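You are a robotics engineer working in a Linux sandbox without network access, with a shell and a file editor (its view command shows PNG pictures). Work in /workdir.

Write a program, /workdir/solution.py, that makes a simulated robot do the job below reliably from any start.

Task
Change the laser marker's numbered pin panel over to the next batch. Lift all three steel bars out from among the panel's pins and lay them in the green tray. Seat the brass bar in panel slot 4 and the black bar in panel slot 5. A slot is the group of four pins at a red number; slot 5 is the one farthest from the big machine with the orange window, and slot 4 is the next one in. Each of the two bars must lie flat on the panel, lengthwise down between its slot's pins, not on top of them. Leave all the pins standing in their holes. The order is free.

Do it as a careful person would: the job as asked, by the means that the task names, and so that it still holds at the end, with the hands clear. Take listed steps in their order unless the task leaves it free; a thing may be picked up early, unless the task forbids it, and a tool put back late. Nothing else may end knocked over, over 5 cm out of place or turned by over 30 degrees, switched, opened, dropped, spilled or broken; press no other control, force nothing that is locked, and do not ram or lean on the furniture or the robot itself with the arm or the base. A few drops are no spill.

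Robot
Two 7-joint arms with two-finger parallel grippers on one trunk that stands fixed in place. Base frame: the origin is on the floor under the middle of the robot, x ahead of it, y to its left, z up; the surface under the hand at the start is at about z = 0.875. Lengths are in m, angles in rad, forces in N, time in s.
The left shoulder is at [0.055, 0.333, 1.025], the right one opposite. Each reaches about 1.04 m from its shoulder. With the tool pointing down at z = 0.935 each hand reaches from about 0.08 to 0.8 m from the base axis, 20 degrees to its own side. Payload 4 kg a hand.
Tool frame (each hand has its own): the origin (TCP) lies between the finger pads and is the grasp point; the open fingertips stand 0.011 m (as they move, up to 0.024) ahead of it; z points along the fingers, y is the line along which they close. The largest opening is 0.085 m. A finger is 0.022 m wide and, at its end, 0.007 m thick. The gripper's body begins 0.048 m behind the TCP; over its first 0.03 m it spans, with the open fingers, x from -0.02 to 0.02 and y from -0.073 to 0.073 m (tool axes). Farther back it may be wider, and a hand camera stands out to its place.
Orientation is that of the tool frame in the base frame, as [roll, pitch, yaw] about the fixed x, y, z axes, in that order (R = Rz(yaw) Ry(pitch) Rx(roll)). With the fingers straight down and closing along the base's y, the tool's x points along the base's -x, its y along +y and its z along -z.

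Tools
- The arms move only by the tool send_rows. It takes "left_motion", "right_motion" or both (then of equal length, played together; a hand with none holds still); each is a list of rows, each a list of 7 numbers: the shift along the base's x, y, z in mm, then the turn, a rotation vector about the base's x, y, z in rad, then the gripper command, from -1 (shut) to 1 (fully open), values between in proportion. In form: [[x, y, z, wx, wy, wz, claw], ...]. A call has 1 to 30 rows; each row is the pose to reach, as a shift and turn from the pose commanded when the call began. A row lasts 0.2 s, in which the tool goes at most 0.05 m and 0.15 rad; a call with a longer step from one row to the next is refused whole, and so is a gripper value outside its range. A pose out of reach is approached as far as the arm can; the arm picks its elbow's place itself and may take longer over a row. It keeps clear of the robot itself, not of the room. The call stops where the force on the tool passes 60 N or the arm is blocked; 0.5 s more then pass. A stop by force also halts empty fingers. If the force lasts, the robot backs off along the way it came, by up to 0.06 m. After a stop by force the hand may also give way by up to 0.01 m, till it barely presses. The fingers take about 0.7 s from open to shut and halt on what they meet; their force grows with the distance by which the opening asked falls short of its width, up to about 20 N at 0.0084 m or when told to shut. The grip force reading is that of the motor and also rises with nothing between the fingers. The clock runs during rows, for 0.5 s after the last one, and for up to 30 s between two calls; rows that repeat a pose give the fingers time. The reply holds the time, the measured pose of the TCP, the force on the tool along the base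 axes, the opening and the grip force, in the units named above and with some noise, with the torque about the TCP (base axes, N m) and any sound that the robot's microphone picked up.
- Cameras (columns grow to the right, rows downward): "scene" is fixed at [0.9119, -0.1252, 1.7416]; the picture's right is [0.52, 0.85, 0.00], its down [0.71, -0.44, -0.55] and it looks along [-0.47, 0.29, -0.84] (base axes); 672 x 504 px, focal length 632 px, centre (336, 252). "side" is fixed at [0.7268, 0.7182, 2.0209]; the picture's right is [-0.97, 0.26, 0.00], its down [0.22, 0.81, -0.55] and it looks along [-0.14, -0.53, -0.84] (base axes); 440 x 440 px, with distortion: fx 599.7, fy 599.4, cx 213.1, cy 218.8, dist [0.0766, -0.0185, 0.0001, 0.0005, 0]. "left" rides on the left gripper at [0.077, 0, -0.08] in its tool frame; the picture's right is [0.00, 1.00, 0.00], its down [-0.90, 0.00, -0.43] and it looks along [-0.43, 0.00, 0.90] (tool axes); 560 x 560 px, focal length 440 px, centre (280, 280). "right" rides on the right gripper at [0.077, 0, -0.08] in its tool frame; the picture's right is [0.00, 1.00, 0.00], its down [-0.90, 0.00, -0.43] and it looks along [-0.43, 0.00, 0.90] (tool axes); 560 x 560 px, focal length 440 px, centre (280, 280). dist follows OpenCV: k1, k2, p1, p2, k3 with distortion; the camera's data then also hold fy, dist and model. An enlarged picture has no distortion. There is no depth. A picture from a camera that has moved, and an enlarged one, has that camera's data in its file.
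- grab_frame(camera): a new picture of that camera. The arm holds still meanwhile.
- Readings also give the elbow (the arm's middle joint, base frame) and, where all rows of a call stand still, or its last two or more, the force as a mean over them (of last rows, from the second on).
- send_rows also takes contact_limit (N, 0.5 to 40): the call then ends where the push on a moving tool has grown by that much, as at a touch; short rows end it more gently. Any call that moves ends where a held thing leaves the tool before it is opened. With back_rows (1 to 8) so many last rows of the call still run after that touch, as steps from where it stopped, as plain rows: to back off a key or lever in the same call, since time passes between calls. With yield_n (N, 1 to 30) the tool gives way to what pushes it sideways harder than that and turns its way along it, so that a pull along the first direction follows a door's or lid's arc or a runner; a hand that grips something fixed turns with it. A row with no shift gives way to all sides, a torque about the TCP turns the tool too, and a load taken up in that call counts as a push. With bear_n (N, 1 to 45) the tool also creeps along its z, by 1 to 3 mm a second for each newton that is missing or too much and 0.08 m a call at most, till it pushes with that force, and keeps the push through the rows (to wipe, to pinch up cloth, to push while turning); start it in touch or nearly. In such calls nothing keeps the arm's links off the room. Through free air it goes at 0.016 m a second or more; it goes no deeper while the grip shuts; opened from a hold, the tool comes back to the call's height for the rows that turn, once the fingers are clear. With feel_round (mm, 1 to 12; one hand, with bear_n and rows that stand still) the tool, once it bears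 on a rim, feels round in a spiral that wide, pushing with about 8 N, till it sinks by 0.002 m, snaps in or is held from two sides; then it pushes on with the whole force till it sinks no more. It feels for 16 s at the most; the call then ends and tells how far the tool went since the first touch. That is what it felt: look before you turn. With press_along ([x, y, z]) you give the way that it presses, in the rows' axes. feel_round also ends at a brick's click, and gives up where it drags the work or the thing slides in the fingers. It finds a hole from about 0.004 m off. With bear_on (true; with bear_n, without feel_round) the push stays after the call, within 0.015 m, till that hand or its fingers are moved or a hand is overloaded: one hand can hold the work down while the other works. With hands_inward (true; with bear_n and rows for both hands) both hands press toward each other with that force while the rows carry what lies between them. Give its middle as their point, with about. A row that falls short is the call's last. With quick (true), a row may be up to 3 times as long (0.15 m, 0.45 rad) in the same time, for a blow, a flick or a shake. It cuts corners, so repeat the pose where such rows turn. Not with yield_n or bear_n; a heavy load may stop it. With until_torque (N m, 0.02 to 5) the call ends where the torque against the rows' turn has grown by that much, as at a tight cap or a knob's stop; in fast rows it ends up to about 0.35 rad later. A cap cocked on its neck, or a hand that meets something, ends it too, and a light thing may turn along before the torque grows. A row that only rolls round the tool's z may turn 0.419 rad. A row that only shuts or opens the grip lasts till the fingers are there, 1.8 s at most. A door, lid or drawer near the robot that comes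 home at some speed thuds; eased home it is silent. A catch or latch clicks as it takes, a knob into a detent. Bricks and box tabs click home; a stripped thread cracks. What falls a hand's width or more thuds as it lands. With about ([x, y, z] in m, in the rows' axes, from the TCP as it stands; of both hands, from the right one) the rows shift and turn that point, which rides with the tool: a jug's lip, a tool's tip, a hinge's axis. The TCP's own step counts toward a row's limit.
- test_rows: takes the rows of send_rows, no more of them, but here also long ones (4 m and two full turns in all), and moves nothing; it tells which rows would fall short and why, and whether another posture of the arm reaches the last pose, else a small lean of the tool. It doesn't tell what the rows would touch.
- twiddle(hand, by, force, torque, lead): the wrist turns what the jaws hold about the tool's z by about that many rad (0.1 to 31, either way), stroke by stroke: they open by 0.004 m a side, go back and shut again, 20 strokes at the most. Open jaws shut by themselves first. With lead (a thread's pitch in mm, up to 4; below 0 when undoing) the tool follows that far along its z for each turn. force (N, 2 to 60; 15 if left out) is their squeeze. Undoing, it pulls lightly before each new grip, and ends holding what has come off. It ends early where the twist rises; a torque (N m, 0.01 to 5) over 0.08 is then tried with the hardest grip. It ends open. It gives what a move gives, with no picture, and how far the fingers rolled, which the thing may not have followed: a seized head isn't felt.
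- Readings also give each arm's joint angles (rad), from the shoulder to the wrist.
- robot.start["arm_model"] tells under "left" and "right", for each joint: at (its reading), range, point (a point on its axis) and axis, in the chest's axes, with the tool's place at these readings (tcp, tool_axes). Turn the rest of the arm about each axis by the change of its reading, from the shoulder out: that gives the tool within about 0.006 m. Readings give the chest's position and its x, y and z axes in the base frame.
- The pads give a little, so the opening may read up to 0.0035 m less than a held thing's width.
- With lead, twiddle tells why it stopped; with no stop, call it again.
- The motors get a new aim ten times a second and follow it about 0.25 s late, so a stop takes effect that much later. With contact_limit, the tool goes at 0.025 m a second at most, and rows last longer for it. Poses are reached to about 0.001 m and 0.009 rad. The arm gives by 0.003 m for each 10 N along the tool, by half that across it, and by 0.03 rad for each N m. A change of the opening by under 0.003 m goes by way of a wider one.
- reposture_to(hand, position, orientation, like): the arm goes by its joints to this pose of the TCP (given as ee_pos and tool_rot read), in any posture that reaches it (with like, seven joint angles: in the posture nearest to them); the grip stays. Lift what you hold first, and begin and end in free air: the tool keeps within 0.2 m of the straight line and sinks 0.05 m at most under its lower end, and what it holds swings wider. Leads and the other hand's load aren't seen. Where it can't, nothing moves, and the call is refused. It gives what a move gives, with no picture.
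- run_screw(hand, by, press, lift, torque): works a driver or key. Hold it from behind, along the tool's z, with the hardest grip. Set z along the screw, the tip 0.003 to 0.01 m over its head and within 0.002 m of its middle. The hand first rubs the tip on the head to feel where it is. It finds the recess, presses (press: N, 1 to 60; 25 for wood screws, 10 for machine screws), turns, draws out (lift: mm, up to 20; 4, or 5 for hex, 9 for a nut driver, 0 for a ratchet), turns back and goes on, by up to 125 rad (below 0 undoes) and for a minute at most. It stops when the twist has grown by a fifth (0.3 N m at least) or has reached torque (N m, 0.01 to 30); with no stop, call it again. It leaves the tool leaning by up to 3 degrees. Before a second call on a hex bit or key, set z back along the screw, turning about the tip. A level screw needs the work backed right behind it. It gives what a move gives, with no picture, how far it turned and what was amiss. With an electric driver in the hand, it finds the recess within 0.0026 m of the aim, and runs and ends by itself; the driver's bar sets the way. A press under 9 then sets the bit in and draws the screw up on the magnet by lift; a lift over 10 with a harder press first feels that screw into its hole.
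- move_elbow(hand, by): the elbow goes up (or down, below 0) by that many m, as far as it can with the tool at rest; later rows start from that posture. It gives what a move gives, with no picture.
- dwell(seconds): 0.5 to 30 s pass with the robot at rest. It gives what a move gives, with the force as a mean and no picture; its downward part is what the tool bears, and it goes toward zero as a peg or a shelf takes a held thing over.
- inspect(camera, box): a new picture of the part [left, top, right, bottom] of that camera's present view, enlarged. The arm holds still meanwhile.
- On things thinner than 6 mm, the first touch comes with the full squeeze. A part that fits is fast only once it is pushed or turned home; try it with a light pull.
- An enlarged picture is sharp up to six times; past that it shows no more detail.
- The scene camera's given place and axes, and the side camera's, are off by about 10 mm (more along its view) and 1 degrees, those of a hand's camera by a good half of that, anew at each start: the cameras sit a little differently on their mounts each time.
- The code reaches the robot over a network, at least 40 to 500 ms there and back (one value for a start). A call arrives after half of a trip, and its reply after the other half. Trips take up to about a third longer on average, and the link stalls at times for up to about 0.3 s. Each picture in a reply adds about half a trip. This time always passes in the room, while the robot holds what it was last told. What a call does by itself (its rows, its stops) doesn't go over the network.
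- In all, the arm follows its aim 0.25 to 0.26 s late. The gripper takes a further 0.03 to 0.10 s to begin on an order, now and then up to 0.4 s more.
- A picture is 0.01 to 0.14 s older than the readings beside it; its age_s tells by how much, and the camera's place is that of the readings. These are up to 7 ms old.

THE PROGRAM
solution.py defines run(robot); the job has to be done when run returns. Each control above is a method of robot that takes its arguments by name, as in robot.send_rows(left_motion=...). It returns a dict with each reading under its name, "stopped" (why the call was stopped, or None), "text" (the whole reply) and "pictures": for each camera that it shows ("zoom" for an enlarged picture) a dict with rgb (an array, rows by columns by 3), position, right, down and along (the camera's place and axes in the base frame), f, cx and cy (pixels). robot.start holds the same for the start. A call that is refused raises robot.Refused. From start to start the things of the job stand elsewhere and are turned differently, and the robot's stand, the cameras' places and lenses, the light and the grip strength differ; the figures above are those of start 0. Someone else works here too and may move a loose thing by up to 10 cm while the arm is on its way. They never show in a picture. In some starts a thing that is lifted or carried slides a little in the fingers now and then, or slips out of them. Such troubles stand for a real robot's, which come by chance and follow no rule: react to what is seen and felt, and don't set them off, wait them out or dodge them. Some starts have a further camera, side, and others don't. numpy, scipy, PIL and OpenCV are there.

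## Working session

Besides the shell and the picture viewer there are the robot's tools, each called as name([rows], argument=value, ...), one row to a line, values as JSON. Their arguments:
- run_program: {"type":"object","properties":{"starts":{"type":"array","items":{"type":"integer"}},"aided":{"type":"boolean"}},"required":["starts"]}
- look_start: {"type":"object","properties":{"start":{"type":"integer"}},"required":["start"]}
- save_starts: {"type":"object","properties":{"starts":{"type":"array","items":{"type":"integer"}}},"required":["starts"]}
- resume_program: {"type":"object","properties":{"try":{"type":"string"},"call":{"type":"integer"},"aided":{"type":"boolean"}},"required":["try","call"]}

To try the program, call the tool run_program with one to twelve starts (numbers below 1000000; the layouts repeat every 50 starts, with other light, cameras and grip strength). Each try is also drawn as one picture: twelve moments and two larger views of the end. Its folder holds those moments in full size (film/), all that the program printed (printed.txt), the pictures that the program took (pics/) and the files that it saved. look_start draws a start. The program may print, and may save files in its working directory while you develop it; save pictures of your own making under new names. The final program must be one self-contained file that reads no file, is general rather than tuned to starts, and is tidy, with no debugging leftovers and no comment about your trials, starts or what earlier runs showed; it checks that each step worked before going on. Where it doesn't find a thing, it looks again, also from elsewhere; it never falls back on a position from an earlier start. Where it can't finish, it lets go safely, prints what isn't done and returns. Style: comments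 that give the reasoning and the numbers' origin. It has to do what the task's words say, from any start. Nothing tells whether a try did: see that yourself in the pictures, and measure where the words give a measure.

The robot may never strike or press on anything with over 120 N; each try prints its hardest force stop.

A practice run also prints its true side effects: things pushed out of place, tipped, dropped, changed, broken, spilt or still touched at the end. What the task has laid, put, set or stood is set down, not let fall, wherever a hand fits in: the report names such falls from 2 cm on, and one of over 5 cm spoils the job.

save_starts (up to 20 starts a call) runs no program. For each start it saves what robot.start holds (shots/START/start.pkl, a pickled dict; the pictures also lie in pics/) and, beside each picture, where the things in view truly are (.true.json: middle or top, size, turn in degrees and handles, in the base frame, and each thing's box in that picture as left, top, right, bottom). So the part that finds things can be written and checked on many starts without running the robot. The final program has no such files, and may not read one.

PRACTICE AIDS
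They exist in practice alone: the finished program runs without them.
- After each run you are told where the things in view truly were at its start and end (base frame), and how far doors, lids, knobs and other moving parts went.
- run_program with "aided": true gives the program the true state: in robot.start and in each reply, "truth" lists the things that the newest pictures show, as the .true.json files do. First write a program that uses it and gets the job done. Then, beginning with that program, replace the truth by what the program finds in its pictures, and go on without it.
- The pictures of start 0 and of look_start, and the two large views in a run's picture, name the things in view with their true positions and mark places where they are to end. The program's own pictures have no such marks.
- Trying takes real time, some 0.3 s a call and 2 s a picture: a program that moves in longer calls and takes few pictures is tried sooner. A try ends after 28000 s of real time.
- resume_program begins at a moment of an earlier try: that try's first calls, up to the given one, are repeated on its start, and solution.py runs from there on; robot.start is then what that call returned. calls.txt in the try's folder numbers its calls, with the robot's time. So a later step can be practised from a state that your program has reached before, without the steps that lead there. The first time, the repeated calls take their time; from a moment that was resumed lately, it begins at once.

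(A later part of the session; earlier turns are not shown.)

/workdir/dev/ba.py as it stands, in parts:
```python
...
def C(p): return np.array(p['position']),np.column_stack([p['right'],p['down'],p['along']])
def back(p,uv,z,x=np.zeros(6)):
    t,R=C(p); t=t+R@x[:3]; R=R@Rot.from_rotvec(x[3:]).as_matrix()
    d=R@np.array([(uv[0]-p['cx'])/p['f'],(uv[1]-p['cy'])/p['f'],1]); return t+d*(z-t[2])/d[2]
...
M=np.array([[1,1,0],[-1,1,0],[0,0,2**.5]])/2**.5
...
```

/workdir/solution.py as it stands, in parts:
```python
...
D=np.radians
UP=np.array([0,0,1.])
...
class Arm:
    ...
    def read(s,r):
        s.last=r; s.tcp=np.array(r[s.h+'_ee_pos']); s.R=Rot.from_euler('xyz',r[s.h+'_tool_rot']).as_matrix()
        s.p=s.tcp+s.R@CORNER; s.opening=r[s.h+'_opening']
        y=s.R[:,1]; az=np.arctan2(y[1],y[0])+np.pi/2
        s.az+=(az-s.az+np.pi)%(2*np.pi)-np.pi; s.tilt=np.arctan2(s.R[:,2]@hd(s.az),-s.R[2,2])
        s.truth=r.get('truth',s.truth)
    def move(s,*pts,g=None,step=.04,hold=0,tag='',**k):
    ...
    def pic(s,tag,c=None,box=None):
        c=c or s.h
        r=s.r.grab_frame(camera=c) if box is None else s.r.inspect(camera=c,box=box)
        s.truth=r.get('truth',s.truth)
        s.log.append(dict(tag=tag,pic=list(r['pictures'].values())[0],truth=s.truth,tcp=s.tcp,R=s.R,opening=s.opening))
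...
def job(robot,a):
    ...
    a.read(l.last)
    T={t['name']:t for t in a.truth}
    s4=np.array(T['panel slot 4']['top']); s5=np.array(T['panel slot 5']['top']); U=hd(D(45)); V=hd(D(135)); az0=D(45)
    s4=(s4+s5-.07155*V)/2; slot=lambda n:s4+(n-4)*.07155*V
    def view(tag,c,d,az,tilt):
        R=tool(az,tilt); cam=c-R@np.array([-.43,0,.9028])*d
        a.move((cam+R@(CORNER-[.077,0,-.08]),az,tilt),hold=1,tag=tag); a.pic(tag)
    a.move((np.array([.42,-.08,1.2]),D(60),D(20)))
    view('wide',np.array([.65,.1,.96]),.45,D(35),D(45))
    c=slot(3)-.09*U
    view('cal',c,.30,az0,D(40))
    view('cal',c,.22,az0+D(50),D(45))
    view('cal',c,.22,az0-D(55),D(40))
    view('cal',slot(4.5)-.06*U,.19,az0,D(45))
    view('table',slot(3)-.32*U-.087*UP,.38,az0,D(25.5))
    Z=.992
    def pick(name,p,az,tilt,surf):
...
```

```bash
cd /workdir; cat > dev/mont.py <<'E'
import cv2,numpy as np
def mont(ims,cols,size,name='m1.png',labels=None):
    o=[]
    for i,im in enumerate(ims):
        if im.ndim==2: im=np.dstack([im]*3)
        s=size/max(im.shape[:2]); im=cv2.resize(np.ascontiguousarray(im[:,:,::-1]).astype(np.uint8),None,fx=s,fy=s,interpolation=cv2.INTER_AREA if s<1 else cv2.INTER_CUBIC)
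        c=np.zeros((size,size,3),np.uint8); c[:im.shape[0],:im.shape[1]]=im[:size,:size]
        if labels: cv2.putText(c,str(labels[i]),(3,16),0,.5,(0,0,0),3); cv2.putText(c,str(labels[i]),(3,16),0,.5,(0,255,255),1)
        o.append(c)
    while len(o)%cols: o.append(o[0]*0)
    cv2.imwrite('/workdir/'+name,np.vstack([np.hstack(o[i:i+cols]) for i in range(0,len(o),cols)]))
E
python3 - <<'E'
import sys,pickle; sys.path.insert(0,'dev')
from mont import mont
ims=[];lab=[]
for s,idx in ((26,[0,1,2,3,5,6,8,9,17,18]),(20,[0,1,2,3,5])):
    L=pickle.load(open(f'runs/005_start{s}/log.pkl','rb'))
    print([(i,l['tag']) for i,l in enumerate(L)])
    for i in idx: ims.append(L[i]['pic']['rgb']); lab.append(f"{s} {i} {L[i]['tag']}")
for i in (19,20,22,23,28): ims.append(L[i]['pic']['rgb']); lab.append(f"{s} {i} {L[i]['tag']}")
mont(ims,5,380,labels=lab)
E
```

```text
[(0, 'wide'), (1, 'cal'), (2, 'cal'), (3, 'cal'), (4, 'cal'), (5, 'table'), (6, 'over'), (7, 'hover'), (8, 'gripped'), (9, 'tray'), (10, 'over'), (11, 'hover'), (12, 'gripped'), (13, 'tray'), (14, 'over'), (15, 'hover'), (16, 'gripped'), (17, 'tray'), (18, 'over'), (19, 'hover'), (20, 'gripped'), (21, 'inhand'), (22, 'lost'), (23, 'over'), (24, 'hover')]
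[(0, 'wide'), (1, 'cal'), (2, 'cal'), (3, 'cal'), (4, 'cal'), (5, 'table'), (6, 'over'), (7, 'hover'), (8, 'gripped'), (9, 'tray'), (10, 'lost'), (11, 'over'), (12, 'hover'), (13, 'gripped'), (14, 'tray'), (15, 'over'), (16, 'hover'), (17, 'gripped'), (18, 'tray'), (19, 'over'), (20, 'hover'), (21, 'gripped'), (22, 'inhand'), (23, 'placed'), (24, 'over'), (25, 'hover'), (26, 'gripped'), (27, 'inhand'), (28, 'placed'), (29, 'final'), (30, 'finaltray')]
```

View /workdir/m1.png

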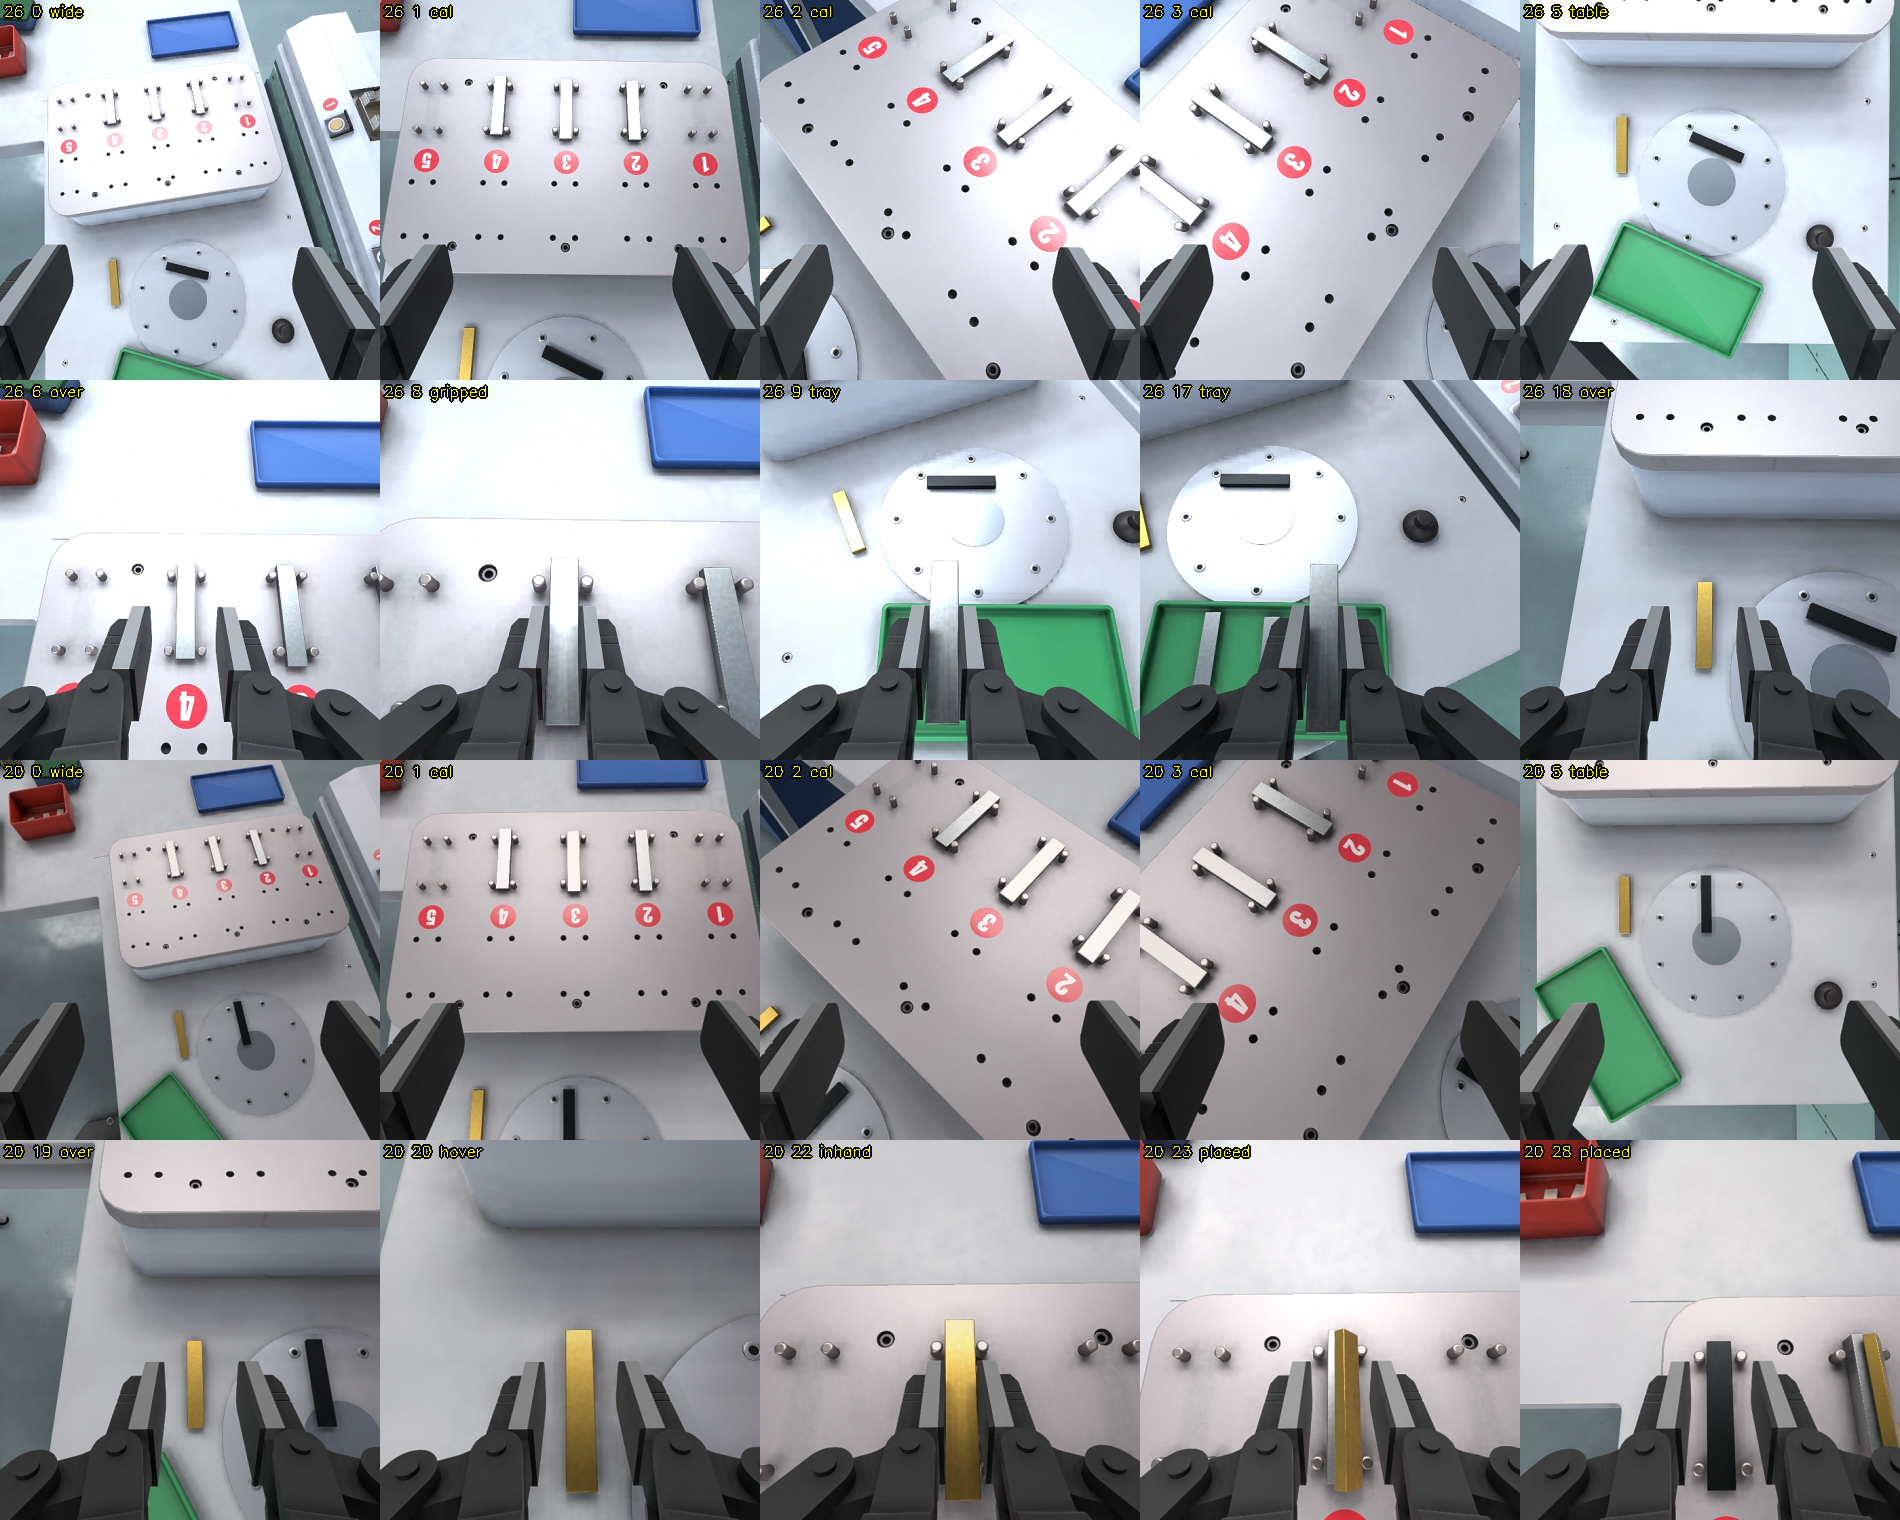

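```bash
cd /workdir; cp solution.py dev/aided1.py; python3 - <<'E'
s=open('solution.py').read()
i=s.index("    view('wide'")
s=s[:i]+'''
    a.move((slot(5)+.05*UP,az0,D(45)),g=-.7)
    a.move((slot(5)+.03*UP,az0,D(45)),hold=2)
    cmd=a.tcp.copy(); R0=a.R.copy()
    def step(d,n=1,hold=0,tag='',**k):
        nonlocal cmd
        d=np.array(d,float); dd=d[0]*U+d[1]*V+d[2]*UP
        rows=[[*map(float,dd*i/n),0,0,0,a.g] for i in range(1,n+1)]; rows+=[rows[-1]]*hold
        a.read(robot.send_rows(right_motion=rows,**k)); cmd=cmd+dd/1000
        e=(a.tcp-cmd)*1000; w=Rot.from_matrix(a.R@R0.T).as_rotvec()*1000
        print(f"X {tag} {d} n{n} h{hold}: {e@U:5.1f} {e@V:5.1f} {e[2]:5.1f} | {w@U:5.1f} {w@V:5.1f} {w[2]:5.1f}")
    def dw():
        a.read(robot.dwell(seconds=.5)); e=(a.tcp-cmd)*1000; print(f"X    dwell: {e@U:5.1f} {e@V:5.1f} {e[2]:5.1f}")
    for i in range(3): step([0,0,0])
    dw()
    for i in range(5): step([0,.2,0])
    dw()
    for i in range(5): step([0,-.2,0])
    for i in range(3): step([0,1,0]); step([0,-1,0])
    for i in range(6): step([0,0,-2])
    dw()
    for i in range(2):
        step([0,0,12],4); dw(); step([0,0,-12],6); dw()
    for i in range(2):
        step([0,0,12],4,tag='cl',contact_limit=3); step([0,0,-12],6,tag='cl',contact_limit=3); dw()
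    step([0,0,40],1); dw(); dw(); step([0,-50,0],2); dw(); step([0,50,0],2); dw(); step([0,0,-40],1); dw(); dw()
    a.move((slot(5)+.1*UP,az0,D(45)))
    knob=slot(3)-.38*U-.14*V-.087*UP
    view('knob',knob,.25,az0,D(25.5)); a.pic('knobz',box=[220,220,340,340])
    view('knob',knob,.25,az0+D(50),D(70)); a.pic('knobz',box=[220,220,340,340])
    a.move((slot(3)-.3*U+.1*UP,az0,D(45)))
    edge=slot(3)-.17*U-.04*UP
    view('edge',edge,.28,az0,D(75))
    a.move((slot(3)-.3*U+.1*UP,az0,D(45)))
    a.move((slot(3)-.2*U+.06*UP,D(60),D(0)),g=-.35); a.pic('hand','scene'); a.pic('hand','side')
    def zoom(c):
        p=a.log[-2 if c=='scene' else -1]['pic']; q=a.tcp+.09*UP-p['position']; u=p['cx']+p['f']*(q@p['right'])/(q@p['along']); v=p['cy']+p['f']*(q@p['down'])/(q@p['along'])
        return [int(max(0,u-110)),int(max(0,v-110)),int(u+110),int(v+110)]
    b=zoom('scene'),zoom('side'); a.pic('handz','scene',b[0]); a.pic('handz','side',b[1])
    a.move((slot(3)-.2*U+.06*UP,D(-30),D(0))); a.pic('handz','scene',b[0]); a.pic('handz','side',b[1])
'''
open('solution.py','w').write(s)
E
```

```text
(no output)
```

run_program(starts=[11], aided=true)

```text
start 11: the program ran to its end; ended at 89 s after 75 calls; force stops 0; side effects: none; picture: runs/006_start11/film.png
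truly, at the start (base frame, m): steel bar middle [0.69, 0.215, 0.965], turned 135.0 degrees; done tray top [0.48, -0.176, 0.881], turned -102.0 degrees; brass bar middle [0.474, 0.049, 0.878], turned 135.0 degrees; panel slot 4 top [0.687, 0.212, 0.962], turned 135.0 degrees; black aluminium bar middle [0.544, -0.021, 0.88], turned 135.0 degrees; panel slot 5 top [0.636, 0.262, 0.962], turned 135.0 degrees; steel bar middle [0.737, 0.161, 0.965], turned 135.0 degrees; steel bar middle [0.788, 0.111, 0.965], turned 135.0 degrees; marked-parts tray middle [0.48, -0.176, 0.883], turned -102.0 degrees; locating pin middle [0.61, 0.251, 0.963], turned 135.0 degrees; locating pin middle [0.625, 0.236, 0.963], turned 135.0 degrees; locating pin middle [0.661, 0.201, 0.963], turned 135.0 degrees; locating pin middle [0.647, 0.288, 0.963], turned 135.0 degrees; locating pin middle [0.662, 0.273, 0.963], turned 135.0 degrees; locating pin middle [0.676, 0.186, 0.963], turned 135.0 degrees; locating pin middle [0.698, 0.238, 0.963], turned 135.0 degrees
truly, at the end (base frame, m): steel bar middle [0.69, 0.215, 0.965], turned 135.0 degrees; done tray top [0.48, -0.176, 0.881], turned -102.0 degrees; brass bar middle [0.474, 0.049, 0.878], turned 135.0 degrees; panel slot 4 top [0.687, 0.212, 0.962], turned 135.0 degrees; black aluminium bar middle [0.544, -0.021, 0.88], turned 135.0 degrees; panel slot 5 top [0.636, 0.262, 0.962], turned 135.0 degrees; steel bar middle [0.737, 0.161, 0.965], turned 135.0 degrees; steel bar middle [0.788, 0.111, 0.965], turned 135.0 degrees; locating pin middle [0.727, 0.135, 0.963], turned 135.0 degrees; locating pin middle [0.711, 0.15, 0.963], turned 135.0 degrees; locating pin middle [0.762, 0.1, 0.963], turned 135.0 degrees; locating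 pin middle [0.676, 0.186, 0.963], turned 135.0 degrees; locating pin middle [0.777, 0.085, 0.963], turned 135.0 degrees; locating pin middle [0.661, 0.201, 0.963], turned 135.0 degrees; locating pin middle [0.813, 0.049, 0.963], turned 135.0 degrees; locating pin middle [0.625, 0.236, 0.963], turned 135.0 degrees
truly, parts that move: gauge lever turns from 0 (shut) to 30 (open) degrees: -0 at the start, -0 to -0 on the way, -0 at the end; gauge plunger slides from 0 (shut) to 14 (open) mm: -0 at the start, -0 to -0 on the way, -0 at the end; station two button flap turns from 0 (shut) to 115 (open) degrees: -0 at the start, -0 to -0 on the way, -0 at the end; station two start button slides from 0 (shut) to 4 (open) mm: -0 at the start, -0 to -0 on the way, -0 at the end
h0:   1.4  -1.8   1.0 |   1.4  -2.0   0.4
X  [ 0.  0. -2.] n1 h0:   1.0  -1.3   1.9 |   1.4  -2.0   0.4
X    dwell:   1.1  -1.8   1.3
X  [ 0.  0. 12.] n4 h0:   0.4  -1.1   0.7 |   1.4  -2.0   0.4
X    dwell:   0.4  -1.2   1.0
X  [  0.   0. -12.] n6 h0:   0.1  -1.6   1.2 |   0.0  -2.0  -0.0
X    dwell:   0.1  -1.8   0.9
X  [ 0.  0. 12.] n4 h0:   1.3  -1.3   1.2 |   1.4  -2.0   0.4
X    dwell:   1.1  -0.9   0.7
X  [  0.   0. -12.] n6 h0:  -0.3  -0.7   0.2 |   1.4  -2.0   0.4
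X    dwell:  -0.2  -0.8   0.5
X cl [ 0.  0. 12.] n4 h0:   0.0  -1.1   1.0 |   0.0  -2.0  -1.0
X cl [  0.   0. -12.] n6 h0:  -0.4  -1.6   1.0 |   0.0   0.0   0.0
X    dwell:  -0.1  -2.0   1.4
X cl [ 0.  0. 12.] n4 h0:   0.6  -1.9   1.2 |   0.0  -2.0  -2.0
X cl [  0.   0. -12.] n6 h0:  -0.3  -1.4   0.8 |   1.5  -2.0  -0.4
X    dwell:  -0.3  -1.6   1.2
X  [ 0.  0. 40.] n1 h0:   0.4  -0.8  -2.1 |  -0.0   8.0   0.0
X    dwell:   0.8  -1.1   0.0
X    dwell:   0.8  -1.0   0.1
X  [  0. -50.   0.] n2 h0:   0.8  -0.1   0.9 |   2.2   3.0   2.3
X    dwell:   0.6  -0.6   0.8
X  [ 0. 50.  0.] n2 h0:   2.5  -0.4  -0.7 |  -0.0   3.0  -2.0
X    dwell:   2.5   0.1  -0.5
X  [  0.   0. -40.] n1 h0:   2.5  -0.3   4.0 |   1.5  -5.0  -0.4
X    dwell:   1.8  -0.3   0.0
X    dwell:   1.8  -0.4   0.0
  65.9          z=1.0638 err a/c/z 0.4 -3.2 1.8 rot -0.05 -0.02 roll 0.02 op 0.0122 gf 0.0 F [0.2, 0.3, 0.2] j [0.9, 0.7, 0.2, 0.9, -0.2, 0.7, 0.1]  []
  69.3 knob     z=0.9922 err a/c/z -2.7 2.3 -0.4 rot 0.36 0.28 roll -0.08 op 0.0122 gf 0.1 F [-0.6, -0.1, -0.3] j [0.1, 0.2, 0.1, 1.8, -0.5, 0.9, 1.1]  []
  72.4 knob     z=0.9351 err a/c/z 0.7 -1.4 0.4 rot -0.12 -0.10 roll -0.21 op 0.0122 gf 0.1 F [0.1, 0.9, 0.9] j [-0.7, 1.1, -0.4, 1.1, -0.7, 1.7, 2.2]  []
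  75.7          z=1.0629 err a/c/z -0.6 -0.6 0.9 rot -0.02 0.03 roll -0.06 op 0.0122 gf 0.0 F [0.1, 0.1, 0.7] j [0.2, 0.1, -0.2, 1.9, -0.6, 0.5, 0.9]  []
  79.2 edge     z=0.9888 err a/c/z 0.0 -0.2 -2.8 rot 0.04 -0.28 roll 0.30 op 0.0122 gf 0.0 F [0.3, 0.0, -0.2] j [0.2, 0.5, -0.0, 2.5, -2.5, 1.2, 3.1]  []
  82.5          z=1.0634 err a/c/z 1.0 1.5 1.4 rot -0.24 0.21 roll -0.06 op 0.0122 gf 0.0 F [-0.4, -0.1, -0.3] j [0.4, 0.1, 0.1, 1.9, -0.7, 0.5, 0.9]  []
  85.0          z=1.0218 err a/c/z -1.6 -0.6 -0.2 rot 0.10 -0.23 roll 0.09 op 0.0281 gf 0.1 F [-0.1, -0.4, -0.2] j [0.6, 1.0, 0.3, 0.3, -0.2, 1.9, 0.5]  []
  88.9          z=1.0215 err a/c/z -0.5 0.5 -0.5 rot -0.02 -0.17 roll -0.32 op 0.0281 gf 0.1 F [-0.1, 0.5, 0.1] j [0.6, 0.9, 0.4, 0.4, -0.3, 1.9, -1.0]  []
```

```bash
cd /workdir; grep "^X" runs/006_start11/printed.txt | cut -c3-; python3 - <<'E'
import sys,pickle; sys.path.insert(0,'dev')
from mont import mont
L=pickle.load(open(f'runs/006_start11/log.pkl','rb'))
print([(i,l['tag']) for i,l in enumerate(L)])
idx=[1,3,4,7,8,9,10]
mont([L[i]['pic']['rgb'] for i in idx],4,480,labels=idx)
E
```

```text
 [0. 0. 0.] n1 h0:  -0.1  -0.1   0.6 |   0.7  -2.0  -1.3
 [0. 0. 0.] n1 h0:  -0.1  -0.1   0.5 |   0.0  -2.0  -2.0
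 [0. 0. 0.] n1 h0:  -0.1  -0.1   0.5 |   0.0  -2.0  -2.0
   dwell:  -0.1  -0.1   0.5
 [0.  0.2 0. ] n1 h0:   0.7  -1.0   0.7 |   0.7  -2.0  -1.3
 [0.  0.2 0. ] n1 h0:   0.6  -1.2   0.6 |   0.0  -2.0  -2.0
 [0.  0.2 0. ] n1 h0:   0.6  -1.4   0.7 |   0.0  -2.0  -2.0
 [0.  0.2 0. ] n1 h0:   0.6  -1.6   0.7 |   0.7  -2.0  -1.3
 [0.  0.2 0. ] n1 h0:   0.6  -1.8   0.7 |   0.0  -2.0  -2.0
   dwell:   0.6  -1.8   0.7
 [ 0.  -0.2  0. ] n1 h0:   0.6  -1.6   0.7 |   0.7  -2.0  -1.3
 [ 0.  -0.2  0. ] n1 h0:   0.6  -1.4   0.7 |   0.7  -2.0  -1.3
 [ 0.  -0.2  0. ] n1 h0:   0.6  -1.0   1.6 |   0.0  -2.0  -2.0
 [ 0.  -0.2  0. ] n1 h0:   0.2  -1.3   1.2 |   0.7  -2.0  -1.3
 [ 0.  -0.2  0. ] n1 h0:   0.2  -0.8   1.2 |   0.7  -2.0  -1.3
 [0. 1. 0.] n1 h0:   0.2  -1.8   1.2 |   0.0  -2.0  -2.0
 [ 0. -1.  0.] n1 h0:   0.2  -0.8   1.2 |   0.0  -2.0  -2.0
 [0. 1. 0.] n1 h0:   0.2  -1.8   1.2 |   0.7  -2.0  -1.3
 [ 0. -1.  0.] n1 h0:   0.2  -0.4   1.2 |   0.7  -2.0  -1.3
 [0. 1. 0.] n1 h0:   0.2  -1.5   0.1 |   0.7  -2.0  -1.3
 [ 0. -1.  0.] n1 h0:   1.0  -1.3   1.0 |   0.0  -2.0  -2.0
 [ 0.  0. -2.] n1 h0:   1.0  -1.1   1.5 |   0.7  -2.0  -1.3
 [ 0.  0. -2.] n1 h0:   0.7  -1.1   1.1 |   0.7  -2.0  -1.3
 [ 0.  0. -2.] n1 h0:   1.5  -2.1   0.4 |   1.5  -1.0  -0.4
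 [ 0.  0. -2.] n1 h0:   1.1  -1.3   1.8 |   1.4  -2.0   1.4
 [ 0.  0. -2.] n1 h0:   1.4  -1.8   1.0 |   1.4  -2.0   0.4
 [ 0.  0. -2.] n1 h0:   1.0  -1.3   1.9 |   1.4  -2.0   0.4
   dwell:   1.1  -1.8   1.3
 [ 0.  0. 12.] n4 h0:   0.4  -1.1   0.7 |   1.4  -2.0   0.4
   dwell:   0.4  -1.2   1.0
 [  0.   0. -12.] n6 h0:   0.1  -1.6   1.2 |   0.0  -2.0  -0.0
   dwell:   0.1  -1.8   0.9
 [ 0.  0. 12.] n4 h0:   1.3  -1.3   1.2 |   1.4  -2.0   0.4
   dwell:   1.1  -0.9   0.7
 [  0.   0. -12.] n6 h0:  -0.3  -0.7   0.2 |   1.4  -2.0   0.4
   dwell:  -0.2  -0.8   0.5
cl [ 0.  0. 12.] n4 h0:   0.0  -1.1   1.0 |   0.0  -2.0  -1.0
cl [  0.   0. -12.] n6 h0:  -0.4  -1.6   1.0 |   0.0   0.0   0.0
   dwell:  -0.1  -2.0   1.4
cl [ 0.  0. 12.] n4 h0:   0.6  -1.9   1.2 |   0.0  -2.0  -2.0
cl [  0.   0. -12.] n6 h0:  -0.3  -1.4   0.8 |   1.5  -2.0  -0.4
   dwell:  -0.3  -1.6   1.2
 [ 0.  0. 40.] n1 h0:   0.4  -0.8  -2.1 |  -0.0   8.0   0.0
   dwell:   0.8  -1.1   0.0
   dwell:   0.8  -1.0   0.1
 [  0. -50.   0.] n2 h0:   0.8  -0.1   0.9 |   2.2   3.0   2.3
   dwell:   0.6  -0.6   0.8
 [ 0. 50.  0.] n2 h0:   2.5  -0.4  -0.7 |  -0.0   3.0  -2.0
   dwell:   2.5   0.1  -0.5
 [  0.   0. -40.] n1 h0:   2.5  -0.3   4.0 |   1.5  -5.0  -0.4
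   dwell:   1.8  -0.3   0.0
   dwell:   1.8  -0.4   0.0
[(0, 'knob'), (1, 'knobz'), (2, 'knob'), (3, 'knobz'), (4, 'edge'), (5, 'hand'), (6, 'hand'), (7, 'handz'), (8, 'handz'), (9, 'handz'), (10, 'handz')]
```

View /workdir/m1.png

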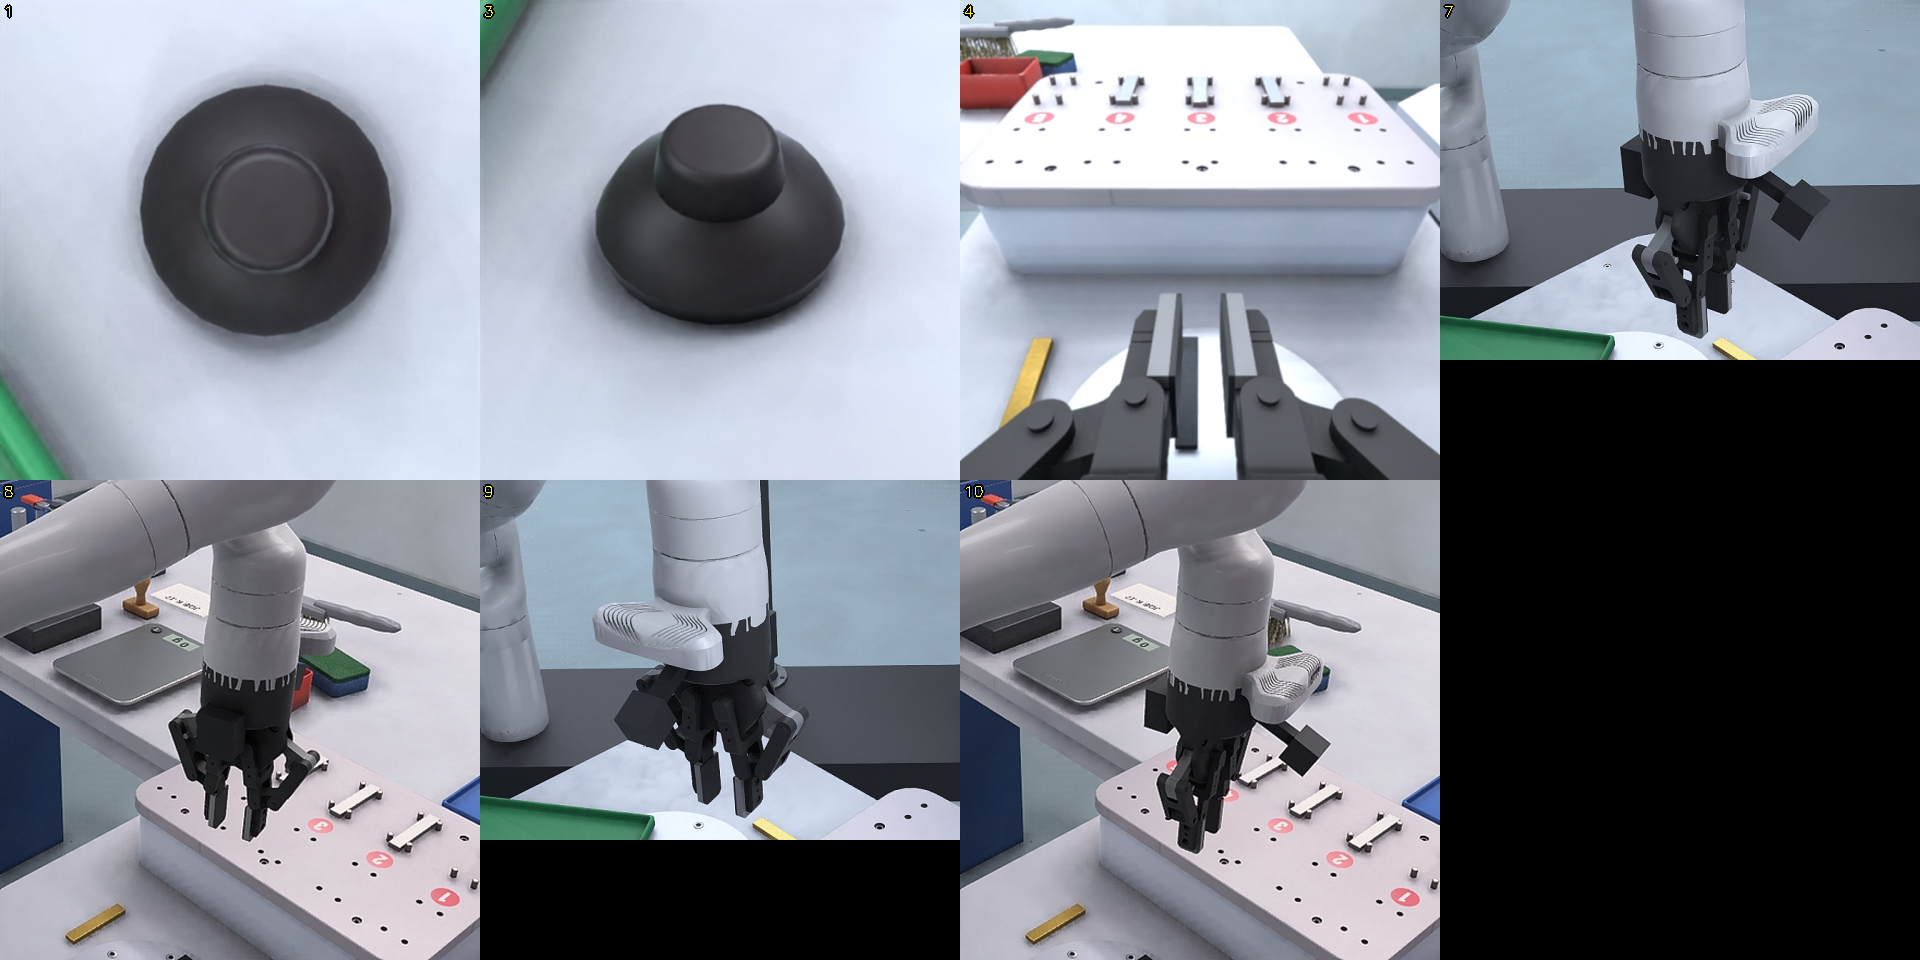

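```bash
cd /workdir; ls -ld --time-style=full-iso runs/* ; ls -l --time-style=full-iso runs/005_start*/{solution.py,printed.txt,log.pkl,film.png} runs/006*/{solution.py,log.pkl,film.png} | cut -c30-; cat > dev/meas.py <<'E'
import sys,pickle; sys.path.insert(0,'dev')
from ba import *
L=pickle.load(open('runs/006_start11/log.pkl','rb'))
def ray(p,uv,s=1):
    t,R=C(p); d=R@np.array([(uv[0]*s-p['cx'])/p['f'],(uv[1]*s-p['cy'])/p['f'],1]); return t,d/np.linalg.norm(d)
def tri(rs):
    A=sum(np.eye(3)-np.outer(d,d) for t,d in rs); b=sum((np.eye(3)-np.outer(d,d))@t for t,d in rs); return np.linalg.solve(A,b)
s=560/480
print('knob top',M@tri([ray(L[1]['pic'],(268,207),s),ray(L[3]['pic'],(240,143),s)]))
print('knob base',M@tri([ray(L[1]['pic'],(266,210),s),ray(L[3]['pic'],(240,222),s)]), 250*s/L[1]['pic']['f']*.245,130*s/L[1]['pic']['f']*.225)
p=L[4]['pic']
e=back(p,(240*s,187*s),.962); print('edge top',M@e)
t,d=ray(p,(240,205),s); k=((M@e)[0]-(M@t)[0])/(M@d)[0]; print('edge bottom',M@(t+k*d))
print('base foot',M@back(p,(240*s,274*s),.875),M@back(p,(52*s,270*s),.875),M@back(p,(437*s,270*s),.875))
for i in (7,8,9,10): print(L[i]['pic']['rgb'].shape,L[i]['pic']['f'])
# hand boxes: intersect with the tool's y=0 plane
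for i,pts in ((7,dict(tip=(262,330),camlow=(360,240),camout=(390,205),camtop=(367,178),vis=(378,105),boxlow=(185,195),boxtop=(181,146))),(10,dict(tip=(232,365),camlow=(345,293),camout=(370,268),vis=(362,190),boxlow=(185,245),boxtop=(184,213)))):
    p=L[i]['pic']; s=p['rgb'].shape[1]/480
    for n,uv in pts.items():
        t,d=ray(p,uv,s); R=L[i]['R']; t=(t-L[i]['tcp'])@R; d=d@R; print(i,n,np.round(t-d*t[1]/d[1],3))
E
python3 dev/meas.py
```

```text
drwxr-xr-x 4 agent agent 4096 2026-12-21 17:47:11.212809542 +0000 runs/003_start0
drwxr-xr-x 4 agent agent 4096 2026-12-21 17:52:06.068819704 +0000 runs/004_start0
drwxr-xr-x 4 agent agent 4096 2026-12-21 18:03:54.880844133 +0000 runs/005_start0
drwxr-xr-x 4 agent agent 4096 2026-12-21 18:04:08.424844599 +0000 runs/005_start20
drwxr-xr-x 4 agent agent 4096 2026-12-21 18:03:05.584842434 +0000 runs/005_start26
drwxr-xr-x 4 agent agent 4096 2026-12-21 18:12:28.036861818 +0000 runs/006_start11
5266 1970-01-01 00:00:00.000000000 +0000 runs/005_start0/film.png
1160 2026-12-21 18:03:30.844843304 +0000 runs/005_start0/log.pkl
5042 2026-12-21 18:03:29.368843253 +0000 runs/005_start0/printed.txt
7059 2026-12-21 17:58:44.780432785 +0000 runs/005_start0/solution.py
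0610 1970-01-01 00:00:00.000000000 +0000 runs/005_start20/film.png
3739 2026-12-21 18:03:40.704843644 +0000 runs/005_start20/log.pkl
5727 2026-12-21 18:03:39.160843591 +0000 runs/005_start20/printed.txt
7059 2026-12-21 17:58:44.559401188 +0000 runs/005_start20/solution.py
7951 1970-01-01 00:00:00.000000000 +0000 runs/005_start26/film.png
4468 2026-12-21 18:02:52.844841995 +0000 runs/005_start26/log.pkl
4811 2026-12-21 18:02:52.848841995 +0000 runs/005_start26/printed.txt
7059 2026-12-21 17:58:44.639160266 +0000 runs/005_start26/solution.py
0952 1970-01-01 00:00:00.000000000 +0000 runs/006_start11/film.png
4878 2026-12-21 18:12:13.548861319 +0000 runs/006_start11/log.pkl
6255 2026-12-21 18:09:54.036856511 +0000 runs/006_start11/solution.py
knob top [ 0.25663236 -0.5492782   0.89316265]
knob base [ 0.25656459 -0.54922403  0.87811581] 0.03477629615209915 0.016607455713451433
edge top [ 0.46803541 -0.40894094  0.962     ]
edge bottom [ 0.46803541 -0.40900952  0.94719183]
base foot [ 0.47110382 -0.40934306  0.875     ] [ 0.47499332 -0.2521868   0.875     ] [ 0.47655167 -0.57510659  0.875     ]
(504, 672, 3) 1378.2
(440, 440, 3) 857.4
(504, 672, 3) 1378.2
(440, 440, 3) 857.4
7 tip [0.012 0.    0.037]
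7 camlow [ 0.093 -0.    -0.072]
7 camout [ 0.113  0.    -0.106]
7 camtop [ 0.096  0.    -0.121]
7 vis [ 0.102  0.    -0.172]
7 boxlow [-0.049  0.    -0.064]
7 boxtop [-0.049  0.    -0.104]
10 tip [-0.003  0.     0.034]
10 camlow [ 0.086  0.    -0.08 ]
10 camout [ 0.101  0.    -0.109]
10 vis [ 0.084  0.    -0.17 ]
10 boxlow [-0.059  0.    -0.072]
10 boxtop [-0.062  0.    -0.103]
```

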